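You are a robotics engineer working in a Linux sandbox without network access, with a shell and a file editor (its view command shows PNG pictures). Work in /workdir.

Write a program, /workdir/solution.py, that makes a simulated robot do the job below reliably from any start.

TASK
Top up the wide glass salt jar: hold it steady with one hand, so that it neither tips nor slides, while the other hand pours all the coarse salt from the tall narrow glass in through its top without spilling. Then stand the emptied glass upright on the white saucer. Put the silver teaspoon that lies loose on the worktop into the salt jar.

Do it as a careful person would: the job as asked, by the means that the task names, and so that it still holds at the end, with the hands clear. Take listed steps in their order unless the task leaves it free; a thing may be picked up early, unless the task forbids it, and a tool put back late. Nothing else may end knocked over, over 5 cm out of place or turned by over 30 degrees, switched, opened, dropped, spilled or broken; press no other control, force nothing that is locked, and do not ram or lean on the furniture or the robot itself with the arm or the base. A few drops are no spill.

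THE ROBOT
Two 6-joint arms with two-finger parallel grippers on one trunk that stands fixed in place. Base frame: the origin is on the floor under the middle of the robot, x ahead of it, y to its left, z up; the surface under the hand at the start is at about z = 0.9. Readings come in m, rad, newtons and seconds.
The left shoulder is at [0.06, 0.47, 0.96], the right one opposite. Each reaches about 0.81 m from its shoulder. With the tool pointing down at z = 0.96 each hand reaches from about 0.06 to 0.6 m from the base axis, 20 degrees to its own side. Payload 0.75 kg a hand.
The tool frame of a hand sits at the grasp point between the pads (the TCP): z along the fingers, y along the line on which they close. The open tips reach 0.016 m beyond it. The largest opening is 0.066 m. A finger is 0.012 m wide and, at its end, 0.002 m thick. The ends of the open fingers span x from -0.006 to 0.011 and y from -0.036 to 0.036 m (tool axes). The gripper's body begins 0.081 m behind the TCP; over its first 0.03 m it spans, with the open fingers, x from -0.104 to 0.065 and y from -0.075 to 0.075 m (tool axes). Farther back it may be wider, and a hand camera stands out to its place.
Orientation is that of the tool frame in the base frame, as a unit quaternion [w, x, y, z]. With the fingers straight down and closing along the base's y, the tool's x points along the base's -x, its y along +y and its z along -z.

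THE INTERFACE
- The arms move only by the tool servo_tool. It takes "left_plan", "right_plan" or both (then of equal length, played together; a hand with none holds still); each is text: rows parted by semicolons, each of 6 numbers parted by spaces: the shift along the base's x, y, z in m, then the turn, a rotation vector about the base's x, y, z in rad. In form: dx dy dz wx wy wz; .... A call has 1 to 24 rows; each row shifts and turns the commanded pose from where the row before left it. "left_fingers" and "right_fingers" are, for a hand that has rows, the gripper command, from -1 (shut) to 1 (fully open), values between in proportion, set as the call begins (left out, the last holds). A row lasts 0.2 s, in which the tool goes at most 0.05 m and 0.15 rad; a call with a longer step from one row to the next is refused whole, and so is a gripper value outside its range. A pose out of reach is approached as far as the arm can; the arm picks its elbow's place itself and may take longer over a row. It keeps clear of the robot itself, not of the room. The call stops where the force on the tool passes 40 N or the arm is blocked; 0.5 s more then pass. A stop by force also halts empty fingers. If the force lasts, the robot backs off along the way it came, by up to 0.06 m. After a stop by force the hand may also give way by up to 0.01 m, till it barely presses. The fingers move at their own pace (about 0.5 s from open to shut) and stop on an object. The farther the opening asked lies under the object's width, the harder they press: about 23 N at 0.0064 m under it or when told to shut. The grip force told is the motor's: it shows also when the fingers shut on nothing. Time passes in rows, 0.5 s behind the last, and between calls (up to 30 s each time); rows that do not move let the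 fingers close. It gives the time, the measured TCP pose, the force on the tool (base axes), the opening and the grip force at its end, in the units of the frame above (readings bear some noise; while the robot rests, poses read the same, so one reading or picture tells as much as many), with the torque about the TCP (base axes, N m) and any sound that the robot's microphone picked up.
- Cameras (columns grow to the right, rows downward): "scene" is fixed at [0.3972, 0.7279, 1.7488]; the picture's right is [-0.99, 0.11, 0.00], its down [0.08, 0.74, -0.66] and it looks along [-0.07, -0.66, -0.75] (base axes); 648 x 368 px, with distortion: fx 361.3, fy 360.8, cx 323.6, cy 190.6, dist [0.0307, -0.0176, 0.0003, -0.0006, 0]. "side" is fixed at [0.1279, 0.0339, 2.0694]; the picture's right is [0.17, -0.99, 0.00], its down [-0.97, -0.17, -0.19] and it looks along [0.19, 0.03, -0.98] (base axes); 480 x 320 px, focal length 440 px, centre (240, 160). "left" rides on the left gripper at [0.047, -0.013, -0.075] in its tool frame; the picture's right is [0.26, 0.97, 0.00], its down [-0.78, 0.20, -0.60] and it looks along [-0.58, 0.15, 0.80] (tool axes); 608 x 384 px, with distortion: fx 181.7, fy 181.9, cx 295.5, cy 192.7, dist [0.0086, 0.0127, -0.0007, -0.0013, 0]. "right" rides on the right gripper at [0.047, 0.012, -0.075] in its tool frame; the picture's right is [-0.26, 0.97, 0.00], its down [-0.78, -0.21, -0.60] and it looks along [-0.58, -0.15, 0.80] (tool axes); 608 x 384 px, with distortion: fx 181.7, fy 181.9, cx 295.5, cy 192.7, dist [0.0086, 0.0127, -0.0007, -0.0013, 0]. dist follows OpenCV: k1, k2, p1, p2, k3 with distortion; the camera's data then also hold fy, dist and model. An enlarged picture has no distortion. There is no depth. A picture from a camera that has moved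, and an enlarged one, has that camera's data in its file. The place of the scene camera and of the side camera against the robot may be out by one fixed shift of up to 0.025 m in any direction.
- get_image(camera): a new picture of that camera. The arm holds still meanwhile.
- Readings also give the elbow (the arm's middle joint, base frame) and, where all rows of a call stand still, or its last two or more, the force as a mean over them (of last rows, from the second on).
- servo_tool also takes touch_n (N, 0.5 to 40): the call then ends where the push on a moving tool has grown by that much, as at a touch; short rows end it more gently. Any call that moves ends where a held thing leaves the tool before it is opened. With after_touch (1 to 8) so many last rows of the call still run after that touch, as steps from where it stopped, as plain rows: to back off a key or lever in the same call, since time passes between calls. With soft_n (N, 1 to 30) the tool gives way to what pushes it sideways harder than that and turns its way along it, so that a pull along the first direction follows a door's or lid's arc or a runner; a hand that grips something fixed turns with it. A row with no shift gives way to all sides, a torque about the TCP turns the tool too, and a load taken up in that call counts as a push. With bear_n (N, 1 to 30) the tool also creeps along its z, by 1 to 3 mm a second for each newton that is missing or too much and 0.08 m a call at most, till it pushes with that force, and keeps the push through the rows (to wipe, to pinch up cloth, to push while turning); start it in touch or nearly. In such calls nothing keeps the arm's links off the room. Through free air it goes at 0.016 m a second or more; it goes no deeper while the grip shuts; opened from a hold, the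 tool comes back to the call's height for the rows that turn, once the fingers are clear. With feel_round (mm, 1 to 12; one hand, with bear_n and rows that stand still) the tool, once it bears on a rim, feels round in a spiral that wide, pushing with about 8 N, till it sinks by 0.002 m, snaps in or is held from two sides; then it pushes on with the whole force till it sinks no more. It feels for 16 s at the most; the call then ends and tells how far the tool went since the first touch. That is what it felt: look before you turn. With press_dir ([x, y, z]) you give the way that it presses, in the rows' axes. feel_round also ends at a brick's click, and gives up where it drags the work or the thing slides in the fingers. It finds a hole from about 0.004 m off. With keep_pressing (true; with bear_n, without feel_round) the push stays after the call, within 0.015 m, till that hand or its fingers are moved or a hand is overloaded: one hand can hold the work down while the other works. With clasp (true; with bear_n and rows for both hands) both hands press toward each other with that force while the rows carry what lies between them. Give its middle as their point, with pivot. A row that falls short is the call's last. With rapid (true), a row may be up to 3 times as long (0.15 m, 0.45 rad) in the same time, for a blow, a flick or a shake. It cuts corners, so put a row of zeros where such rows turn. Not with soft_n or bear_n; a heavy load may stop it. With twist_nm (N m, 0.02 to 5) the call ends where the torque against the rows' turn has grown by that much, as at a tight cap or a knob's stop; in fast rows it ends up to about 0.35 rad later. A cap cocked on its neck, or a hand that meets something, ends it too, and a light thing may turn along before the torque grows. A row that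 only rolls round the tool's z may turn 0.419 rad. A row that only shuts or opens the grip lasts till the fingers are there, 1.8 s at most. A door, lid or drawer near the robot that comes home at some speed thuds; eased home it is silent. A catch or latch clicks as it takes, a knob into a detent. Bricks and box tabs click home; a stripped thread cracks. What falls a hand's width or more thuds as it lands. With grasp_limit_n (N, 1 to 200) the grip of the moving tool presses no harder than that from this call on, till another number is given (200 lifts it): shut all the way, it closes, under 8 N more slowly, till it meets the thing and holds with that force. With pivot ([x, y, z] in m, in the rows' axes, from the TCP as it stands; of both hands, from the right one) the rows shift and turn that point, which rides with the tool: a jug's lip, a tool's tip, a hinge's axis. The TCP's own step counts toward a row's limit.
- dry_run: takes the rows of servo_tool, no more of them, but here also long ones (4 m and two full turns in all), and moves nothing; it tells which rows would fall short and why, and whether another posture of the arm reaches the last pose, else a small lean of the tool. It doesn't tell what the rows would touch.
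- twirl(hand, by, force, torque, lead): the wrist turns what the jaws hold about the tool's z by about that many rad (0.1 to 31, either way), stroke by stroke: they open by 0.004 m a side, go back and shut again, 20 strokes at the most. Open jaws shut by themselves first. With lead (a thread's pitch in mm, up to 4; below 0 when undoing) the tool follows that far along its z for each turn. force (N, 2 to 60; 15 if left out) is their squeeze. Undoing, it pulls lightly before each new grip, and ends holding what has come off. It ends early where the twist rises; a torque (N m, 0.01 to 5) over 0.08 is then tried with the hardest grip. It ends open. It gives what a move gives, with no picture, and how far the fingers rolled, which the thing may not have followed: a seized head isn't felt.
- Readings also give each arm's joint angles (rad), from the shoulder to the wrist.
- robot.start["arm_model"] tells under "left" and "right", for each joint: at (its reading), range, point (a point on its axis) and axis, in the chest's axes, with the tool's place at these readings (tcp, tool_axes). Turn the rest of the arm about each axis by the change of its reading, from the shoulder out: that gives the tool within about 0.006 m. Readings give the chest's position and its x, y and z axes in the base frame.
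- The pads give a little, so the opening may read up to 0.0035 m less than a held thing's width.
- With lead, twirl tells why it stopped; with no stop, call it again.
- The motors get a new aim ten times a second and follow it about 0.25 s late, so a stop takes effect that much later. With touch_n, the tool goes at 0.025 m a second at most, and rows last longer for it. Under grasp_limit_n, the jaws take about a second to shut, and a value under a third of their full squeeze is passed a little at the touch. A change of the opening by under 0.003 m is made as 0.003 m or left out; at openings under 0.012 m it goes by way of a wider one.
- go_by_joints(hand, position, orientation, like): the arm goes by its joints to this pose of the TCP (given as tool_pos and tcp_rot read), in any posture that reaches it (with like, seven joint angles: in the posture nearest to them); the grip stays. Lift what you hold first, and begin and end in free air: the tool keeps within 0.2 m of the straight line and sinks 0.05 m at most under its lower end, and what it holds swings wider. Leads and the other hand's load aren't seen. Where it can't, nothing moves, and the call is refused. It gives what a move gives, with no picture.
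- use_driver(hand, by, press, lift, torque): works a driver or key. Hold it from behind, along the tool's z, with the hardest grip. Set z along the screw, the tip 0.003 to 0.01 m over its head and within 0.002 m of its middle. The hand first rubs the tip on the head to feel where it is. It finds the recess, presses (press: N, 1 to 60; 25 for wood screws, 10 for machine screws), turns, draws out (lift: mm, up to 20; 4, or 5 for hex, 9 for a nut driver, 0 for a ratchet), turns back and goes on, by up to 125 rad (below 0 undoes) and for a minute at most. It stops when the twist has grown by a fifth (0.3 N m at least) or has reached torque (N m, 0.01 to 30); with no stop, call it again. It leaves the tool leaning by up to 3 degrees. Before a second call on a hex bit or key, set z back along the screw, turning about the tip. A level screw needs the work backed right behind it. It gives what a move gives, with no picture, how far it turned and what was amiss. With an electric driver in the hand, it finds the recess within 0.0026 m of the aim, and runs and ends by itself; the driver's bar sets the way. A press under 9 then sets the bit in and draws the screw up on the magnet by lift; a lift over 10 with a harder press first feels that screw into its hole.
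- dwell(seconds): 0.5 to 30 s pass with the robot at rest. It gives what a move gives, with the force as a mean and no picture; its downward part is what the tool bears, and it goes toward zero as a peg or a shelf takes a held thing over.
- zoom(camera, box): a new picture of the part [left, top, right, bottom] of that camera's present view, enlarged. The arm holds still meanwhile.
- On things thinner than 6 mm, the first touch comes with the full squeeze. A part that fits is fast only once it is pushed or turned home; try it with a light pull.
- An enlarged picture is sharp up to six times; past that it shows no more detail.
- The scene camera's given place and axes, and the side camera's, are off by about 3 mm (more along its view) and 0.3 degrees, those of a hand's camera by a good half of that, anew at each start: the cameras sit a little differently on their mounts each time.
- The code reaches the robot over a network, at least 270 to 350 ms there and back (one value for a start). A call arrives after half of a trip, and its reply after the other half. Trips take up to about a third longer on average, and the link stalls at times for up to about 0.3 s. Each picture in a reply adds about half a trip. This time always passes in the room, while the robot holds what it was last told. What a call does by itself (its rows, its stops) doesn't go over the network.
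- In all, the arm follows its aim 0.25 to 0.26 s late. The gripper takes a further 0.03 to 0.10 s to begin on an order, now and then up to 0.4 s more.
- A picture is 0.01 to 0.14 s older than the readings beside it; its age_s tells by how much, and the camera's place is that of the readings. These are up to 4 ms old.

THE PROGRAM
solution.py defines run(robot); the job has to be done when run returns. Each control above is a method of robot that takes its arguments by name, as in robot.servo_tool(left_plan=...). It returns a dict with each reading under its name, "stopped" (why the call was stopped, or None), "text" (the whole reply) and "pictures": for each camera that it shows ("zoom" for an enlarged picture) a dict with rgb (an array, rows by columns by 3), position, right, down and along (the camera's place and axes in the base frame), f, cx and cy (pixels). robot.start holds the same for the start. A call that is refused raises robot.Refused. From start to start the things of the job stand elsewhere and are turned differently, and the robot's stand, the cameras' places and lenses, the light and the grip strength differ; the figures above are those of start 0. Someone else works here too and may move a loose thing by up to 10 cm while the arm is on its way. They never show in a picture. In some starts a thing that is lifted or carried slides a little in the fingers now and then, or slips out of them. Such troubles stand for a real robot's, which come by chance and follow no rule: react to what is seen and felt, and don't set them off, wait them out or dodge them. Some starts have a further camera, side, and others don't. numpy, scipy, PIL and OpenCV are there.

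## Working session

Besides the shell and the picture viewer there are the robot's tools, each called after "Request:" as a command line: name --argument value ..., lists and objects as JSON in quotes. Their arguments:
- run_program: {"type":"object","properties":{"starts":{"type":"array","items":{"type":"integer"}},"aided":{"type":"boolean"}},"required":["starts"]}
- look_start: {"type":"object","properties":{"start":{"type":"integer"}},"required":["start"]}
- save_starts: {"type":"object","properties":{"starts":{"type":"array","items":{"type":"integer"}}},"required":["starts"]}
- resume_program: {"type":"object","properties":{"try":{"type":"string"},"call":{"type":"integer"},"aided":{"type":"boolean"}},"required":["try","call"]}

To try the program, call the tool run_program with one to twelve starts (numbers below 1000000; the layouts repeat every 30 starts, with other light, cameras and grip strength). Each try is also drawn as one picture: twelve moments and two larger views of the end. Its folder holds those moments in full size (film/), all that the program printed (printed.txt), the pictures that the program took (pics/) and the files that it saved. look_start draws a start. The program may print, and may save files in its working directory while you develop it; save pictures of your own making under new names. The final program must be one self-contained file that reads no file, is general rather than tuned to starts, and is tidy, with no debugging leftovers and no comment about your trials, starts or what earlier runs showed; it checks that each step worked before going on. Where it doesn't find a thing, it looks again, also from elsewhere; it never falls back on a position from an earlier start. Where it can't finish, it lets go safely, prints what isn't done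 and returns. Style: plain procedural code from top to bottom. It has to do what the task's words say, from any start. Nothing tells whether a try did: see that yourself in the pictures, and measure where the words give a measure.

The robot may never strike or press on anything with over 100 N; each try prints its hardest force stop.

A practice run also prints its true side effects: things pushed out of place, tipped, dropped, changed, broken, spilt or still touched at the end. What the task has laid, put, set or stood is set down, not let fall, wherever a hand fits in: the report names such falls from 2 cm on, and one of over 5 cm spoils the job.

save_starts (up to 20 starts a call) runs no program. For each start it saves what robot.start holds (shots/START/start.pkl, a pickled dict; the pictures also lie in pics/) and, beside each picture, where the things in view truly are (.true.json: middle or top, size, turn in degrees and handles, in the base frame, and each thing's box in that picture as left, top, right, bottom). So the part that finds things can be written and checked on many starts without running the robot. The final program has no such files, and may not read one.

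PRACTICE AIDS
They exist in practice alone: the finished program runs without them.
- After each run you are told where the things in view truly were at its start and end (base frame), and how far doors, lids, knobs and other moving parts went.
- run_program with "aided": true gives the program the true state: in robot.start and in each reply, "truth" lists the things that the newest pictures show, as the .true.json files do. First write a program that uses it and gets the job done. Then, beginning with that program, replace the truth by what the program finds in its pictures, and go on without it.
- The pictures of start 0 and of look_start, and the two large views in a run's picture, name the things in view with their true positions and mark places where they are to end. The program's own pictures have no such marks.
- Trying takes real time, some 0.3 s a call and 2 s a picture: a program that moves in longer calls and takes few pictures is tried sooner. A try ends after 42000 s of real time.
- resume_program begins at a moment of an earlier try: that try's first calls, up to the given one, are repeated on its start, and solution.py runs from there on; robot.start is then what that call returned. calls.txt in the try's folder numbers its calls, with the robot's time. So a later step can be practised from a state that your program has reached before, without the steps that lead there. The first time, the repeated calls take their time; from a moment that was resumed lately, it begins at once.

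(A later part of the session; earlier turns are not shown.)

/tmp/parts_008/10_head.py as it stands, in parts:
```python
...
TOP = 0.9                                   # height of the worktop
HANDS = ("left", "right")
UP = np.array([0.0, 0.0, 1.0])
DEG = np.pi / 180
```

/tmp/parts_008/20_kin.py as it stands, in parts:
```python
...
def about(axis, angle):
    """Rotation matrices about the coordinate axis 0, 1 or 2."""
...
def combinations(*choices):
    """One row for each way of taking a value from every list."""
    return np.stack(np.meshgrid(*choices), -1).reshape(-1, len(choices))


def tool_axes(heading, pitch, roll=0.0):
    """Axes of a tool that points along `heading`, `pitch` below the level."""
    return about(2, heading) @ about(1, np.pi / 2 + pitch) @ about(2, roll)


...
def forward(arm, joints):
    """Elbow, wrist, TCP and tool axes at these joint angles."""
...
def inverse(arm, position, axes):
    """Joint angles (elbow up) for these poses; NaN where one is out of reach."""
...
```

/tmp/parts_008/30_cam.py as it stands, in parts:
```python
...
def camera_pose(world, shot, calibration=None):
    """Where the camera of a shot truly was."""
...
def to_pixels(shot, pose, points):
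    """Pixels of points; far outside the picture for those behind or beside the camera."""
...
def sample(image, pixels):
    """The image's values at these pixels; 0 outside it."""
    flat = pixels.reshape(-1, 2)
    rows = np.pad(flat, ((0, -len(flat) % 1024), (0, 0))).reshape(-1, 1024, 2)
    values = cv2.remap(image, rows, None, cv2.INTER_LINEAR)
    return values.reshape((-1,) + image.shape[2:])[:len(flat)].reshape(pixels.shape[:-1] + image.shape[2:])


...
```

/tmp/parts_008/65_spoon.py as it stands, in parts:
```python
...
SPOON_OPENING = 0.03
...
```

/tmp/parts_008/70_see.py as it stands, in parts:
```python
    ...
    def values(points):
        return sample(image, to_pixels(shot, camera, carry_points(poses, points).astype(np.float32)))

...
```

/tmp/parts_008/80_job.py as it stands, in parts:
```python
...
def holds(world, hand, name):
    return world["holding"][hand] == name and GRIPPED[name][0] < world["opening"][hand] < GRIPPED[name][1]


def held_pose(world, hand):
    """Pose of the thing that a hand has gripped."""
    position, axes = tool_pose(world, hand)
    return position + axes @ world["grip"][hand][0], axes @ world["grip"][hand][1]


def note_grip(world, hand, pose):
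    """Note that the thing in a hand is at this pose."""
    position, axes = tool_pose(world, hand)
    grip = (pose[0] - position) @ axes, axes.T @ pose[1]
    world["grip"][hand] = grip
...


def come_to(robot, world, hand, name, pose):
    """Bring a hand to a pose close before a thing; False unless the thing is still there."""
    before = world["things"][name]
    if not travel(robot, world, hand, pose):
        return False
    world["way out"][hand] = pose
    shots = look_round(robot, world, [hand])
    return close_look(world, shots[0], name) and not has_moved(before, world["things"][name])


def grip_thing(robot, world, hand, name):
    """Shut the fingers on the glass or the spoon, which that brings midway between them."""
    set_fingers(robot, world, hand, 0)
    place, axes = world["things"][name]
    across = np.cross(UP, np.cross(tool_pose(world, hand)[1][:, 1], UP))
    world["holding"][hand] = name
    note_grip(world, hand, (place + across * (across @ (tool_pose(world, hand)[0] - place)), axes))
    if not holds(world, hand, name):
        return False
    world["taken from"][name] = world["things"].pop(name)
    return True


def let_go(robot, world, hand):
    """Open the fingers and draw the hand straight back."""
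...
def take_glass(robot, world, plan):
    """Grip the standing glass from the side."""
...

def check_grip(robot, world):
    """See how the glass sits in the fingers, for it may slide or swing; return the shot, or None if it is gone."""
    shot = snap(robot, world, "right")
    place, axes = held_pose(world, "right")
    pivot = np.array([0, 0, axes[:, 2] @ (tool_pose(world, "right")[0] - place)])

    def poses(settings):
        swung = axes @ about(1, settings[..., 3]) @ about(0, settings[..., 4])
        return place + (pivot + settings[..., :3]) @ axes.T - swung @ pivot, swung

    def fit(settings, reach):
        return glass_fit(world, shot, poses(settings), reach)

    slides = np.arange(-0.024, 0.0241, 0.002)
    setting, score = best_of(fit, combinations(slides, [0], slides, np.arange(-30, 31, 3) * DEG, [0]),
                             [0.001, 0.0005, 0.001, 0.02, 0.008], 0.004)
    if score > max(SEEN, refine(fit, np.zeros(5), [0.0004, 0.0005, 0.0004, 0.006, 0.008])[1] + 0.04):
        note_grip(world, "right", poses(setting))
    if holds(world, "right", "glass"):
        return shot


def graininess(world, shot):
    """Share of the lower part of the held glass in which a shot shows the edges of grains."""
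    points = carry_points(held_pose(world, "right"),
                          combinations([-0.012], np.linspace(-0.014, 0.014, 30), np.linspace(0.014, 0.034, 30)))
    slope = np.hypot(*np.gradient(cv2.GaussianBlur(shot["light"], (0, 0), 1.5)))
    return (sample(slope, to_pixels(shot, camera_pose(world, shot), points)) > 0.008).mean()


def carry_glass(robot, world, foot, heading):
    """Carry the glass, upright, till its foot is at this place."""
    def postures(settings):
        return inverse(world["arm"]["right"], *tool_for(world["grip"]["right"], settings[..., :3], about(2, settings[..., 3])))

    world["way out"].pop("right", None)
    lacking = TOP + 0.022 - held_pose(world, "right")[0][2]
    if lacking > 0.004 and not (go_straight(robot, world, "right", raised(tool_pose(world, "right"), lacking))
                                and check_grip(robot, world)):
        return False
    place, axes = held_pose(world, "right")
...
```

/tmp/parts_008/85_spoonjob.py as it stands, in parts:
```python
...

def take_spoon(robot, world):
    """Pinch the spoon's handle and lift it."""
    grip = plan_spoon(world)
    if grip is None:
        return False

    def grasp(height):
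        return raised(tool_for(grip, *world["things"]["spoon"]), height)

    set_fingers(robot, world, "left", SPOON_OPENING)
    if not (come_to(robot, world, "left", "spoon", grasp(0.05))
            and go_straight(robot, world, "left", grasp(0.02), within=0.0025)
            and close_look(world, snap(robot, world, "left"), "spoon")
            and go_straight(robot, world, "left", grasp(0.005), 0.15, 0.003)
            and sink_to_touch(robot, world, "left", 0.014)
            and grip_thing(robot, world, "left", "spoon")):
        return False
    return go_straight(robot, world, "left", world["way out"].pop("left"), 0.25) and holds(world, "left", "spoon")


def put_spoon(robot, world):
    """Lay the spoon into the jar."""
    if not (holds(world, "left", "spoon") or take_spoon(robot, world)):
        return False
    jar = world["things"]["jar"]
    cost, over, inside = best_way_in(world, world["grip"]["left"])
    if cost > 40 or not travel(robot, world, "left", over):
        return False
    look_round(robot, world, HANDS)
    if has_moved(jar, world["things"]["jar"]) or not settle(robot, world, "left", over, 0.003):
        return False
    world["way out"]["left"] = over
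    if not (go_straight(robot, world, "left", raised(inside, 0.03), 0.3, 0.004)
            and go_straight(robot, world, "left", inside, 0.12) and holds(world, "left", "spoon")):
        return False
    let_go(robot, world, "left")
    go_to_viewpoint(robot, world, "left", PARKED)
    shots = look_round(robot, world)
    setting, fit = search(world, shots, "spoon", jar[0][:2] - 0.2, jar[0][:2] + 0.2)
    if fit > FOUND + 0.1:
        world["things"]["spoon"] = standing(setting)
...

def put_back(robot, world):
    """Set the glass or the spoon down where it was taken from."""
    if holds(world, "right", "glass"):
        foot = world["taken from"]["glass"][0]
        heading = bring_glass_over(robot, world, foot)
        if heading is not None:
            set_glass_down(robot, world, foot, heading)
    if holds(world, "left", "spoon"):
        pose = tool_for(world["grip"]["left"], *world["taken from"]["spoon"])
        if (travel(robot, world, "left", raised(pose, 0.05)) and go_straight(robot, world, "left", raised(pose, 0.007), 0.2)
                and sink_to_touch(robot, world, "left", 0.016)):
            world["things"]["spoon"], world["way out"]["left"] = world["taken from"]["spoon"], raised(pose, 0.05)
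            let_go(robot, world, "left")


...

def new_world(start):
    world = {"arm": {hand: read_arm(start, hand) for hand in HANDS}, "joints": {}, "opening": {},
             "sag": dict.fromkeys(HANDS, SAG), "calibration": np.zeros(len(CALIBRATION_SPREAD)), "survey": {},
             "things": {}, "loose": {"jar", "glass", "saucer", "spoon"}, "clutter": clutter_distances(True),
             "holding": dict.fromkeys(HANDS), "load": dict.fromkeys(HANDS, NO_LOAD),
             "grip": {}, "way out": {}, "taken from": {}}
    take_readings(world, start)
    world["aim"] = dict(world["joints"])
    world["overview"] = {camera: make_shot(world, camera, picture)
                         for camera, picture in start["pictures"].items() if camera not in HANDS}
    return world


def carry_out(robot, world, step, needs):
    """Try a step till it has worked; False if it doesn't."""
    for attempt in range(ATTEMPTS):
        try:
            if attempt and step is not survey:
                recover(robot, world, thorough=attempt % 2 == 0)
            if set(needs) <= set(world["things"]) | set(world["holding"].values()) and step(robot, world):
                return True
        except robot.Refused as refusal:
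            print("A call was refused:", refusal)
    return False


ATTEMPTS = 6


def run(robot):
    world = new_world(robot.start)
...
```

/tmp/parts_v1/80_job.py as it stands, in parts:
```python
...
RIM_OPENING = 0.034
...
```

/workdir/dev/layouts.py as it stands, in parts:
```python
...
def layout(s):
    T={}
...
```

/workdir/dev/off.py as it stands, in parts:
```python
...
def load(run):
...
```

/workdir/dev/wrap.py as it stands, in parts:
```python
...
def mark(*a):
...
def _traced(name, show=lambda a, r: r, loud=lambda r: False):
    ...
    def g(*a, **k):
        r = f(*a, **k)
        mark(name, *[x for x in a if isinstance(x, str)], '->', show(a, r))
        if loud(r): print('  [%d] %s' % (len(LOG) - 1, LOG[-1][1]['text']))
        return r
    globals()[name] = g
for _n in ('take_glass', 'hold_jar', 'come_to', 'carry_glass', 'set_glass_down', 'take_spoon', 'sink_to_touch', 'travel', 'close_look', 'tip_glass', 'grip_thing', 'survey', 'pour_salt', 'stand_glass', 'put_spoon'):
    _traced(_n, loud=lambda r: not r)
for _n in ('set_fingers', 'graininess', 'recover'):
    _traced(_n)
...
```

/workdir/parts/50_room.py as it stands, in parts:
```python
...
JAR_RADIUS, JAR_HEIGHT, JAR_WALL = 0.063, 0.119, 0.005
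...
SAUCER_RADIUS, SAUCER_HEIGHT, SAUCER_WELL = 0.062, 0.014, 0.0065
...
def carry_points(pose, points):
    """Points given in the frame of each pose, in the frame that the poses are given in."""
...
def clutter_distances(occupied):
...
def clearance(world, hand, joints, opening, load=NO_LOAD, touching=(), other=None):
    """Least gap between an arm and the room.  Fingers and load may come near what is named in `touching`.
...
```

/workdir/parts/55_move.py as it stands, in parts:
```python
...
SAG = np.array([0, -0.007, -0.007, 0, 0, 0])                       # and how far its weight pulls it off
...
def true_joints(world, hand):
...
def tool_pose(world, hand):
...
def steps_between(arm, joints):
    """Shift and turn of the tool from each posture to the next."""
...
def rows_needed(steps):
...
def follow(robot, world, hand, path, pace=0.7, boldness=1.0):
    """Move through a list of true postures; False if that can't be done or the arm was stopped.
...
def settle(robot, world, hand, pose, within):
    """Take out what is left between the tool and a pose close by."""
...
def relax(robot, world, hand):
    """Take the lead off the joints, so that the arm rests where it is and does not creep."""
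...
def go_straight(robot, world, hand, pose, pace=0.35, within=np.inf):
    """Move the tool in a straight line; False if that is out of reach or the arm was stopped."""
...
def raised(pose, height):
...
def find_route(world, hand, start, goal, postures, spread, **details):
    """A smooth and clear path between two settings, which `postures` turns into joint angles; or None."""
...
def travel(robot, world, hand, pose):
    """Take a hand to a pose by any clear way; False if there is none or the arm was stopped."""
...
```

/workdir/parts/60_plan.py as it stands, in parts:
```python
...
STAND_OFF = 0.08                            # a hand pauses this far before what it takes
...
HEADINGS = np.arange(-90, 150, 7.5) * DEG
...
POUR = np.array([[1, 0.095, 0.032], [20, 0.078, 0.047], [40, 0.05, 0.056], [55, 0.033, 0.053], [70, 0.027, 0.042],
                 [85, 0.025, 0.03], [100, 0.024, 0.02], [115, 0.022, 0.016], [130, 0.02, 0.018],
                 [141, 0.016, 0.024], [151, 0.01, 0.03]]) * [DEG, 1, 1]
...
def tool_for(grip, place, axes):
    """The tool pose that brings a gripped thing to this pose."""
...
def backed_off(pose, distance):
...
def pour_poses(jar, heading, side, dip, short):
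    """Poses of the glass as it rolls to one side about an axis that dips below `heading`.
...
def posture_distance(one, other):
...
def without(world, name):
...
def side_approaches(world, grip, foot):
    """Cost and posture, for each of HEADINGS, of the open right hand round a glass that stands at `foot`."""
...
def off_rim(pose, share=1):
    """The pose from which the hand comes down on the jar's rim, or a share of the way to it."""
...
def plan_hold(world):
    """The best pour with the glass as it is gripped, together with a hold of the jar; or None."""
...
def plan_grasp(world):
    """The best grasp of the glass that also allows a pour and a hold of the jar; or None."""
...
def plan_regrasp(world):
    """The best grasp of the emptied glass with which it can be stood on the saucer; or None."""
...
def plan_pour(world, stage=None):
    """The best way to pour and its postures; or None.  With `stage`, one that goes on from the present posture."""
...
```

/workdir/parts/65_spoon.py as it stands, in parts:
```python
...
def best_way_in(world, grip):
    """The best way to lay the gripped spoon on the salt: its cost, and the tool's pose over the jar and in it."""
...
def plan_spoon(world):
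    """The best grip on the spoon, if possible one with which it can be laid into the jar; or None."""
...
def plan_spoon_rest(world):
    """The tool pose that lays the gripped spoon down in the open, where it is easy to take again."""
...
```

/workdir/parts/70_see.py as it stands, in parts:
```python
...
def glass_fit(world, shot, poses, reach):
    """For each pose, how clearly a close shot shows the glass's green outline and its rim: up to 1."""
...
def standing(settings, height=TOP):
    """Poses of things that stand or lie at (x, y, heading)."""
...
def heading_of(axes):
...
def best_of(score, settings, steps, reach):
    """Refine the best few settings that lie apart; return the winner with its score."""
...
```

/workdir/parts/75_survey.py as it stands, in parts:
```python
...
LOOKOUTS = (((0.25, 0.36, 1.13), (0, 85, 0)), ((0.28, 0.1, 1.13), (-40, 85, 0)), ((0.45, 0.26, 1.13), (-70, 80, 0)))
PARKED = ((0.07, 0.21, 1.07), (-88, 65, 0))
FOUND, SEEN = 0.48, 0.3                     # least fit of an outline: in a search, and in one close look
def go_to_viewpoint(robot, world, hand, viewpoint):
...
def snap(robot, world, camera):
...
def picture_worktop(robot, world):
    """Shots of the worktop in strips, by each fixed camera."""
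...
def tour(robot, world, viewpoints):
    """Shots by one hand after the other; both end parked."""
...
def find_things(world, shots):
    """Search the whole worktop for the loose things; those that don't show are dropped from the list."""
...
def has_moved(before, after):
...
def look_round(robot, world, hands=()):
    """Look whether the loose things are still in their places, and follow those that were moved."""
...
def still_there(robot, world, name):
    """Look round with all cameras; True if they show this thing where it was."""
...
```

```bash
cd /workdir; python3 - <<'E'
def sub(f,a,b,n=1):
    s=open('parts/'+f).read(); assert s.count(a)>=1,(f,a); open('parts/'+f,'w').write(s.replace(a,b) if n==0 else s.replace(a,b,n))
def between(f,start,end,new):
    s=open('parts/'+f).read(); i=s.index(start); j=s.index(end,i) if end else len(s); open('parts/'+f,'w').write(s[:i]+new+s[j:])

between('80_job.py','def come_to(','def grip_thing(','''def come_to(robot, world, hand, name, pose):
    """Bring a hand to a pose close before a thing; False unless the thing is still there."""
    before = world["things"][name]
    if not travel(robot, world, hand, pose):
        return False
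    world["way out"][hand] = pose
    shots = look_round(robot, world, [hand])
    return not has_moved(before, world["things"][name]) and close_look(world, shots[0], name)


''')
sub('80_job.py','''    world["taken from"][name] = world["things"].pop(name)
''','''    world["taken from"][name] = world["things"].pop(name)[0]
''')
between('80_job.py','def check_grip(',None,'''def check_grip(robot, world):
    """See how the glass sits in the fingers, for it may slide or swing; return the shot, or None if it is gone."""
    shot = snap(robot, world, "right")
    place, axes = held_pose(world, "right")
    pivot = np.array([0, 0, axes[:, 2] @ (tool_pose(world, "right")[0] - place)])

    def poses(settings):
        swung = axes @ about(1, settings[..., 3]) @ about(0, settings[..., 4])
        return place + (pivot + settings[..., :3]) @ axes.T - swung @ pivot, swung

    def fit(settings, reach):
        return glass_fit(world, shot, poses(settings), reach) - np.linalg.norm(settings * [4, 4, 4, 0.2, 0.2], axis=-1)

    slides = np.arange(-0.024, 0.0241, 0.002)
    setting, score = best_of(fit, combinations(slides, [0], slides, np.arange(-30, 31, 3) * DEG, [0]),
                             [0.001, 0.0005, 0.001, 0.02, 0.008], 0.004)
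    if score > SEEN:
        note_grip(world, "right", poses(setting))
    return shot if holds(world, "right", "glass") else None


def shows_salt(world, shot):
    """Whether the lower part of the held glass is filled with grains, whose edges run in all directions."""
    points = carry_points(held_pose(world, "right"),
                          combinations(np.linspace(-0.02, 0.02, 80), [-0.008], np.linspace(0.013, 0.037, 48))[:, [1, 0, 2]])
    patch = sample(cv2.GaussianBlur(shot["light"], (0, 0), 1), to_pixels(shot, camera_pose(world, shot), points))
    across, along = np.gradient(patch.reshape(80, 48))
    strength, direction = np.tanh(np.hypot(across, along) / 0.015)**2, 2 * np.arctan2(across, along)
    edges, cosine, sine = (cv2.GaussianBlur(strength * part, (0, 0), 6) for part in (1, np.cos(direction), np.sin(direction)))
    return np.percentile(edges - np.hypot(cosine, sine), 20) > 0.5


def carry_glass(robot, world, foot, heading):
    """Carry the glass, about upright, till its foot is at this place."""
    def postures(settings):
        axes = about(2, settings[..., 3]) @ about(1, settings[..., 4]) @ about(0, settings[..., 5])
        return inverse(world["arm"]["right"], *tool_for(world["grip"]["right"], settings[..., :3], axes))

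    world["way out"].pop("right", None)
    lacking = TOP + 0.022 - held_pose(world, "right")[0][2]
    if lacking > 0.004 and not (go_straight(robot, world, "right", raised(tool_pose(world, "right"), lacking), within=0.01)
                                and check_grip(robot, world)):
        return False
    place, axes = held_pose(world, "right")
    path = find_route(world, "right", np.r_[place, Rotation.from_matrix(axes).as_euler("ZYX")], np.r_[foot, heading, 0, 0],
                      postures, np.array([0.08, 0.08, 0.1, 0.3, 0.2, 0]))
    return path is not None and follow(robot, world, "right", path, 0.5) and bool(check_grip(robot, world))


def hold_jar(robot, world):
    """Pinch the jar's rim with the left hand, where that leaves room for the pour."""
    plan = plan_hold(world)
    if plan is None:
        return False
    offset, axes = plan["hold"][0] - world["things"]["jar"][0], plan["hold"][1]

    def hold(share):
        return off_rim((world["things"]["jar"][0] + offset, axes), share)

    set_fingers(robot, world, "left", RIM_OPENING)
    if not (come_to(robot, world, "left", "jar", hold(1))
            and go_straight(robot, world, "left", hold(0.55), 0.25, 0.003)
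            and close_look(world, snap(robot, world, "left"), "jar")
            and go_straight(robot, world, "left", hold(0), 0.2, 0.0025)
            and relax(robot, world, "left")):
        return False
    world["holding"]["left"] = "jar"
    set_fingers(robot, world, "left", 0, force=10)
    return holds(world, "left", "jar") and close_look(world, snap(robot, world, "left"), "jar")


def tip_glass(robot, world):
    """Tip the glass over the jar, aiming anew at each pause, and bring it upright again; True if that emptied it."""
    path, stage, emptied = None, 0, False
    for goal, pace in ((5, 0.5), (7, 0.15), (8, 0.15), (10, 0.25), (10, 0.25)):
        plan = plan_pour(world, stage)
        if plan is None or not holds(world, "left", "jar"):
            break
        path = plan[1]
        shot = follow(robot, world, "right", path[stage:goal + 1], pace) and check_grip(robot, world)
        if not shot:
            break
        stage = goal
        emptied = emptied or (stage == len(POUR) - 1 and not shows_salt(world, shot))
    if path is not None and holds(world, "right", "glass"):
        tilt = np.arccos(held_pose(world, "right")[1][2, 2])
        follow(robot, world, "right", path[:max(1, np.searchsorted(POUR[:, 0], tilt))][::-1], 0.5)
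    return emptied


def pour_salt(robot, world):
    """Take the glass, hold the jar, and pour till the glass is empty."""
    if not (holds(world, "right", "glass") or take_glass(robot, world, plan_grasp(world))):
        return False
    plan = (holds(world, "left", "jar") or hold_jar(robot, world)) and plan_pour(world)
    if not plan:
        return False
    foot = pour_poses(world["things"]["jar"][0], *plan[0][:, None])[0][0]
    if not (carry_glass(robot, world, foot, plan[0][0]) and tip_glass(robot, world)):
        return False
    let_go(robot, world, "left")
    return True


def bring_glass_over(robot, world, foot):
    """Carry the glass till it hangs over a place to stand; return its heading there, or None."""
    cost, joints = side_approaches(world, world["grip"]["right"], foot)
    best = (cost + 0.3 * posture_distance(joints, true_joints(world, "right"))).argmin()
    if cost[best] < 40 and carry_glass(robot, world, foot + 0.035 * UP, HEADINGS[best]):
        return HEADINGS[best]


def set_glass_down(robot, world, foot, heading):
    """Lower the glass, which hangs over this place, till it stands; let go and draw back."""
    pose = tool_for(world["grip"]["right"], foot, about(2, heading))
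    if not (go_straight(robot, world, "right", raised(pose, 0.025), within=0.0025)
            and go_straight(robot, world, "right", raised(pose, 0.01), 0.15)
            and sink_to_touch(robot, world, "right", 0.035)):
        return False
    world["things"]["glass"] = standing(np.r_[held_pose(world, "right")[0][:2], heading], foot[2])
    world["way out"]["right"] = backed_off(tool_pose(world, "right"), STAND_OFF)
    let_go(robot, world, "right")
    return True


def glass_stands(robot, world):
    """Whether the glass just let go shows upright in its place, from where the hand is or else from higher up."""
    position, axes = tool_pose(world, "right")
    return close_look(world, snap(robot, world, "right"), "glass") or (
        go_straight(robot, world, "right", (position + 0.06 * UP, axes @ about(1, 20 * DEG)))
        and close_look(world, snap(robot, world, "right"), "glass"))


def stand_glass(robot, world):
    """Stand the emptied glass on the saucer."""
    go_to_viewpoint(robot, world, "left", WATCHING)
    if not (holds(world, "right", "glass") or take_glass(robot, world, plan_regrasp(world))):
        return False
    look_round(robot, world, ["left"])
    well = world["things"]["saucer"][0] + SAUCER_WELL * UP
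    heading = bring_glass_over(robot, world, well)
    if heading is None or not (still_there(robot, world, "saucer") and set_glass_down(robot, world, well, heading)
                               and glass_stands(robot, world)):
        return False
    look_round(robot, world, ["left"])
    if np.linalg.norm((world["things"]["glass"][0] - world["things"]["saucer"][0])[:2]) > 0.02:
        return False
    world["loose"] -= {"glass", "saucer"}
    go_to_viewpoint(robot, world, "right", PARKED)
    return True
''')
sub('75_survey.py','PARKED = ','WATCHING = ((0.42, 0.2, 1.12), (-95, 70, 0))\nPARKED = ')

between('85_spoonjob.py','def take_spoon(','def new_world(','''def take_spoon(robot, world):
    """Pinch the spoon's handle and lift it."""
    grip = plan_spoon(world)
    if grip is None:
        return False

    def grasp(height):
        return raised(tool_for(grip, *world["things"]["spoon"]), height)

    set_fingers(robot, world, "left", SPOON_OPENING)
    if not (come_to(robot, world, "left", "spoon", grasp(0.05))
            and go_straight(robot, world, "left", grasp(0.02), within=0.0025)
            and close_look(world, snap(robot, world, "left"), "spoon")
            and go_straight(robot, world, "left", grasp(0.007), 0.15, 0.003)
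            and sink_to_touch(robot, world, "left", 0.018)
            and grip_thing(robot, world, "left", "spoon")):
        return False
    return go_straight(robot, world, "left", world["way out"].pop("left"), 0.25) and holds(world, "left", "spoon")


def set_spoon_down(robot, world):
    """Lay the gripped spoon on an open part of the worktop."""
    pose = plan_spoon_rest(world)
    if (travel(robot, world, "left", raised(pose, 0.05)) and go_straight(robot, world, "left", raised(pose, 0.012), 0.2)
            and sink_to_touch(robot, world, "left", 0.025)):
        place, axes = held_pose(world, "left")
        world["things"]["spoon"] = standing(np.r_[place[:2], heading_of(axes)])
        world["way out"]["left"] = raised(pose, 0.05)
        let_go(robot, world, "left")


def lay_spoon_in(robot, world):
    """Take the spoon, anew if the first grip is awkward, and lay it on the salt in the jar."""
    if not (holds(world, "left", "spoon") or take_spoon(robot, world)):
        return False
    cost, over, inside = best_way_in(world, world["grip"]["left"])
    if cost > AWKWARD + 2:
        set_spoon_down(robot, world)
        return False
    if not (travel(robot, world, "left", over) and still_there(robot, world, "jar")
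            and settle(robot, world, "left", over, 0.003)):
        return False
    world["way out"]["left"] = over
    if not (go_straight(robot, world, "left", raised(inside, 0.03), 0.3, 0.004)
            and go_straight(robot, world, "left", inside, 0.12) and holds(world, "left", "spoon")):
        return False
    world["things"]["spoon"] = held_pose(world, "left")
    let_go(robot, world, "left")
    return True


def last_seen_in_jar(world):
    things = world["things"]
    return "spoon" in things and np.linalg.norm((things["spoon"][0] - things["jar"][0])[:2]) < JAR_RADIUS - JAR_WALL


def put_spoon(robot, world):
    """Put the spoon into the jar, and see that it has not landed beside it."""
    if not (last_seen_in_jar(world) or lay_spoon_in(robot, world)):
        return False
    go_to_viewpoint(robot, world, "left", WATCHING)
    look_round(robot, world, ["left"])
    go_to_viewpoint(robot, world, "left", PARKED)
    look_round(robot, world)
    return last_seen_in_jar(world)


# ---------------------------------------------------------------- the job

ATTEMPTS = 7


def draw_back(robot, world):
    """Draw away each hand that holds nothing or is in the jar."""
    for hand in HANDS:
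        name = world["holding"][hand]
        if name and holds(world, hand, name):
            if name == "spoon" and hand in world["way out"]:
                go_straight(robot, world, hand, world["way out"].pop(hand))
            continue
        if name and name not in world["things"]:
            place, axes = held_pose(world, hand)
            world["things"][name] = standing(np.r_[place[:2], heading_of(axes)])
            world["way out"].setdefault(hand, backed_off(tool_pose(world, hand), STAND_OFF))
        let_go(robot, world, hand)


def empty_hands(robot, world):
    """Let go of the jar, and set the glass or the spoon down on the worktop."""
    if world["holding"]["left"] == "jar":
        let_go(robot, world, "left")
    if holds(world, "right", "glass"):
        heading = bring_glass_over(robot, world, world["taken from"]["glass"])
        if heading is not None:
            set_glass_down(robot, world, world["taken from"]["glass"], heading)
    if holds(world, "left", "spoon"):
        set_spoon_down(robot, world)


def recover(robot, world, thorough):
    """After a step went wrong: draw back and look again; if `thorough`, with empty hands and from elsewhere."""
    draw_back(robot, world)
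    if world["holding"]["left"] == "jar" and not holds(world, "right", "glass"):
        let_go(robot, world, "left")
    if world["things"]:
        look_round(robot, world, HANDS)
    if thorough:
        empty_hands(robot, world)
        if not any(world["holding"].values()):
            shots = tour(robot, world, LOOKOUTS)
            find_things(world, shots + sum(picture_worktop(robot, world).values(), []))


''')
sub('85_spoonjob.py','ATTEMPTS = 6\n\n\n','')
sub('85_spoonjob.py','        put_back(robot, world)\n        for hand','        empty_hands(robot, world)\n        for hand')
sub('85_spoonjob.py','"grip": {}, "way out": {},','"stop": "", "grip": {}, "way out": {},')
sub('85_spoonjob.py','thorough=attempt % 2 == 0','thorough=attempt % 3 == 0')
E
sed -i "s/for _n in ('set_fingers', 'graininess', 'recover'):/for _n in ('set_fingers', 'shows_salt', 'recover', 'set_spoon_down'):/; s/'stand_glass', 'put_spoon'):/'stand_glass', 'put_spoon', 'still_there', 'follow'):/" dev/wrap.py
python3 - <<'E'
s=open('/workdir/dev/wrap.py').read()
s=s.replace("        mark(name, *[x","        if name != 'follow' or not r: mark(name, *[x")
open('/workdir/dev/wrap.py','w').write(s)
E
./build.sh
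cat > dev/fake.py <<'E'
# offline kinematic stand-in: runs the job's flow with true places, no pictures
import off
from off import *
from layouts import layout
import json
st=pickle.load(open('/workdir/shots/0/start.pkl','rb'))
CL=np.load('/workdir/dev/clutter_1.npy')
def stand(s):
    for f in glob.glob(f'/workdir/shots/{s}/pics/*.true.json'):
        for t in json.load(open(f))['things']:
            if t['name']=='washer programme dial': return np.rint((np.array(t['centre'][:2])-[0.192,0.641])*100).astype(int)
class Robot:
    class Refused(Exception): pass
LOGS=[]
def aim_along(robot,world,hand,aims):
    aims=np.array(aims); world['aim'][hand]=aims[-1]; world['joints'][hand]=world['target']
    return True
def lead_through(robot,world,hand,path,pace,boldness):
    dense=np.concatenate([a+np.linspace(0,1,5)[1:,None]*(b-a) for a,b in zip(path,path[1:])])
    length=np.maximum(rows_needed(steps_between(world["arm"][hand],path)),np.abs(np.diff(path,axis=0)).max(1)/0.2).sum()
    w=without(world,'glass') if hand=='right' and 'glass' in world['loose'] else world
    gap=clearance(w,hand,dense,world['opening'][hand],world['load'][hand],touching=['worktop']+(['jar'] if hand=='left' and not world['holding']['left']=='spoon' else [])+(['saucer'] if hand=='right' else [])).min()
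    m=world['stat']; m['rows']+=length/pace+5; m['gap']=min(m['gap'],(gap,world['phase'])); m['theta '+hand]=min(m.get('theta '+hand,9),dense[:,2].min()-0.196)
    if hand=='right' and world['holding']['right'] and world['phase']=='carry_glass':
        ax=forward(world['arm'][hand],dense)[3]@world['grip']['right'][1]; m['tilt']=max(m['tilt'],np.arccos(ax[:,2,2].min())/DEG)
    world['joints'][hand]=path[-1]; world['aim'][hand]=path[-1]+SAG; return True
def set_fingers(robot,world,hand,opening,force=200):
    world['opening'][hand]=opening if opening else (0.054 if hand=='right' else 0.01); return world['opening'][hand]
def sink_to_touch(robot,world,hand,depth):
    p,R=tool_pose(world,hand); world['joints'][hand]=inverse(world['arm'][hand],p-(0.01 if hand=='right' else 0.012 if world['holding']['left'] else 0.007)*UP,R); return True
for n,f in dict(lead_through=lead_through,set_fingers=set_fingers,sink_to_touch=sink_to_touch,relax=lambda *a:True,snap=lambda *a:{'x':1},look_round=lambda *a:[None],
    close_look=lambda *a:True,check_grip=lambda *a:{'x':1},shows=lambda *a:True,shows_salt=lambda *a:False,picture_worktop=lambda *a:{},find_things=lambda *a:None).items(): setattr(off,n,f)
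def traced(name,show=None):
    f=getattr(off,name)
    def g(*a,**k):
        w=[x for x in a if isinstance(x,dict) and 'arm' in x][0]; old=w['phase']
        if name in('carry_glass','tip_glass','hold_jar','take_glass','take_spoon','set_glass_down','lay_spoon_in'): w['phase']=name
        r=f(*a,**k); w['phase']=old
        if r is None or r is False: LOGS.append(name+'!')
        elif show and show(a,r): LOGS.append(show(a,r))
        return r
    setattr(off,name,g)
for n in ('carry_glass','tip_glass','hold_jar','take_glass','take_spoon','set_glass_down','travel','lay_spoon_in','follow','set_spoon_down'): traced(n)
traced('plan_grasp',lambda a,r:'g%.0f h%.0f p%.0f'%(r['cost'],r['heading']/DEG,np.arcsin(-r['grip'][1][2,2])/DEG))
traced('plan_pour',lambda a,r:len(a)==1 and 'way%s'%np.rint(r[0]/[DEG,1,DEG,1]).astype(int).tolist())
traced('plan_spoon',lambda a,r:'sp a%.0f p%.0f in%.0f'%(-1e3*r[0]@r[1][:,0],np.arctan2(-r[1][2,2],r[1][2,0])/DEG,best_way_in(a[0],r)[0]))
def mkworld(s,T=None):
    w=new_world(st); T=T or layout(s)
    w['things']={k:standing(np.r_[v[:2],v[2] if len(v)>2 else 0]) for k,v in T.items()}
    w['clutter']=clutter_distances(ndimage.shift(CL,np.r_[stand(s),0],order=0,mode='nearest'))
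    w['stat']={'rows':0,'gap':(1,''),'tilt':0}; w['phase']=''
    for h in HANDS: w['joints'][h]=inverse(w['arm'][h],np.array(PARKED[0])*[1,1 if h=='left' else -1,1],tool_axes(*(np.array(PARKED[1])*[1 if h=='left' else -1,1,1]*DEG)))
    return w
def job(w,steps=None):
    LOGS.clear(); ok=True
    for step,needs in steps or ((off.pour_salt,()),(off.stand_glass,()),(off.put_spoon,())):
        if not off.carry_out(Robot,w,step,needs): ok=False; break
    m=w['stat']
    return ok,'%s rows %d gap %.0f %s tilt %.0f thL %.2f thR %.2f | %s'%('OK ' if ok else 'BAD',m['rows'],m['gap'][0]*1e3,m['gap'][1][:9],m['tilt'],m.get('theta left',9),m.get('theta right',9),' '.join(LOGS)[:200])
if __name__=='__main__':
    for s in map(int,sys.argv[1:]):
        t=time.time(); print(s,job(mkworld(s))[1],'%.0fs'%(time.time()-t),flush=True)
E
cd dev; (python3 fake.py $(seq 0 14) > /tmp/f1.txt 2>&1 &) ; timeout 570 python3 fake.py $(seq 15 29) > /tmp/f2.txt 2>&1; sleep 5; cat /tmp/f1.txt /tmp/f2.txt
```

```text
1538 solution.py
0 OK  rows 513 gap 7 lay_spoon tilt 7 thL 0.92 thR 0.85 | g4 h90 p24 way[128, 1, 13, 1] sp a-47 p105 in6 30s
1 OK  rows 581 gap 12 lay_spoon tilt 4 thL 0.92 thR 0.78 | g3 h-38 p24 way[38, -1, 13, 1] sp a-51 p90 in2 36s
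2 OK  rows 618 gap 6 tip_glass tilt 16 thL 0.71 thR 0.24 | g19 h-30 p12 way[45, -1, 0, 1] sp a-51 p90 in2 20s
3 OK  rows 590 gap 12 lay_spoon tilt 3 thL 0.92 thR 0.82 | g3 h-7 p24 way[22, -1, 13, 1] sp a-51 p90 in2 28s
4 OK  rows 547 gap 10 tip_glass tilt 11 thL 0.75 thR 0.63 | g6 h-7 p18 way[38, -1, 7, 1] sp a-43 p75 in2 24s
5 OK  rows 827 gap 12 lay_spoon tilt 17 thL 0.82 thR 0.77 | g4 h90 p24 way[135, 1, 13, 1] carry_glass! carry_glass! carry_glass! sp a-51 p90 in2 37s
6 OK  rows 527 gap 10 tip_glass tilt 5 thL 0.57 thR 0.72 | g4 h68 p24 way[98, 1, 13, 1] sp a-43 p75 in3 16s
7 OK  rows 605 gap 12 lay_spoon tilt 9 thL 0.69 thR 1.16 | g3 h-7 p24 way[22, -1, 13, 1] sp a-51 p90 in2 27s
8 OK  rows 537 gap 7 lay_spoon tilt 3 thL 0.92 thR 1.27 | g4 h15 p24 way[-7, -1, 13, 1] sp a-47 p105 in6 34s
9 OK  rows 519 gap 12 lay_spoon tilt 3 thL 0.92 thR 0.86 | g3 h90 p24 way[112, 1, 13, 1] sp a-51 p90 in2 35s
10 OK  rows 527 gap 12 lay_spoon tilt 4 thL 0.79 thR 0.87 | g3 h82 p24 way[112, 1, 13, 1] sp a-43 p75 in2 31s
11 OK  rows 557 gap 9 take_spoo tilt 4 thL 0.92 thR 0.77 | g3 h-22 p24 way[30, -1, 13, 1] sp a-51 p90 in2 38s
15 OK  rows 567 gap 12 lay_spoon tilt 3 thL 0.62 thR 1.13 | g3 h-15 p24 way[15, -1, 13, 1] sp a-51 p90 in2 21s
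16 OK  rows 546 gap 12 take_glas tilt 3 thL 0.74 thR 0.86 | g3 h-38 p24 way[7, -1, 13, 1] sp a-51 p90 in2 25s
17 OK  rows 530 gap 12 lay_spoon tilt 9 thL 0.71 thR 1.02 | g3 h-22 p24 way[7, -1, 13, 1] sp a-43 p75 in2 23s
18 OK  rows 522 gap 11 lay_spoon tilt 3 thL 0.61 thR 1.28 | g4 h-22 p24 way[15, -1, 13, 1] sp a-43 p75 in3 18s
19 OK  rows 474 gap -1 tip_glass tilt 4 thL 0.41 thR 0.54 | g11 h75 p24 way[105, 1, 7, 1] sp a-51 p105 in7 15s
20 OK  rows 530 gap 12 lay_spoon tilt 4 thL 0.92 thR 0.62 | g4 h-15 p24 way[38, -1, 13, 1] sp a-51 p90 in2 33s
21 OK  rows 529 gap 7 lay_spoon tilt 2 thL 0.90 thR 1.08 | g3 h0 p24 way[7, -1, 13, 1] sp a-47 p105 in6 24s
22 OK  rows 573 gap 12 lay_spoon tilt 3 thL 0.78 thR 1.00 | g3 h-22 p24 way[22, -1, 13, 1] sp a-51 p90 in2 21s
23 OK  rows 541 gap 11 lay_spoon tilt 4 thL 0.56 thR 1.19 | g4 h75 p24 way[105, 1, 13, 1] sp a-43 p75 in3 19s
24 OK  rows 578 gap 12 lay_spoon tilt 4 thL 0.70 thR 0.93 | g3 h-30 p24 way[22, -1, 13, 1] sp a-51 p90 in2 20s
25 OK  rows 569 gap 12 lay_spoon tilt 2 thL 0.92 thR 0.85 | g3 h-22 p24 way[7, -1, 13, 1] sp a-51 p90 in2 34s
26 OK  rows 523 gap 12 lay_spoon tilt 4 thL 0.89 thR 1.18 | g3 h7 p24 way[15, -1, 13, 1] sp a-43 p75 in2 32s
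27 OK  rows 775 gap 6 take_spoo tilt 10 thL 0.82 thR 0.30 | g13 h112 p12 way[75, 1, 0, 1] carry_glass! carry_glass! carry_glass! sp a-43 p75 in2 43s
28 OK  rows 532 gap 11 lay_spoon tilt 5 thL 0.67 thR 1.31 | g4 h15 p24 way[22, -1, 13, 1] sp a-43 p75 in3 21s
29 OK  rows 575 gap 12 lay_spoon tilt 2 thL 0.77 thR 0.65 | g4 h-38 p24 way[22, -1, 13, 1] sp a-51 p90 in2 23s
```

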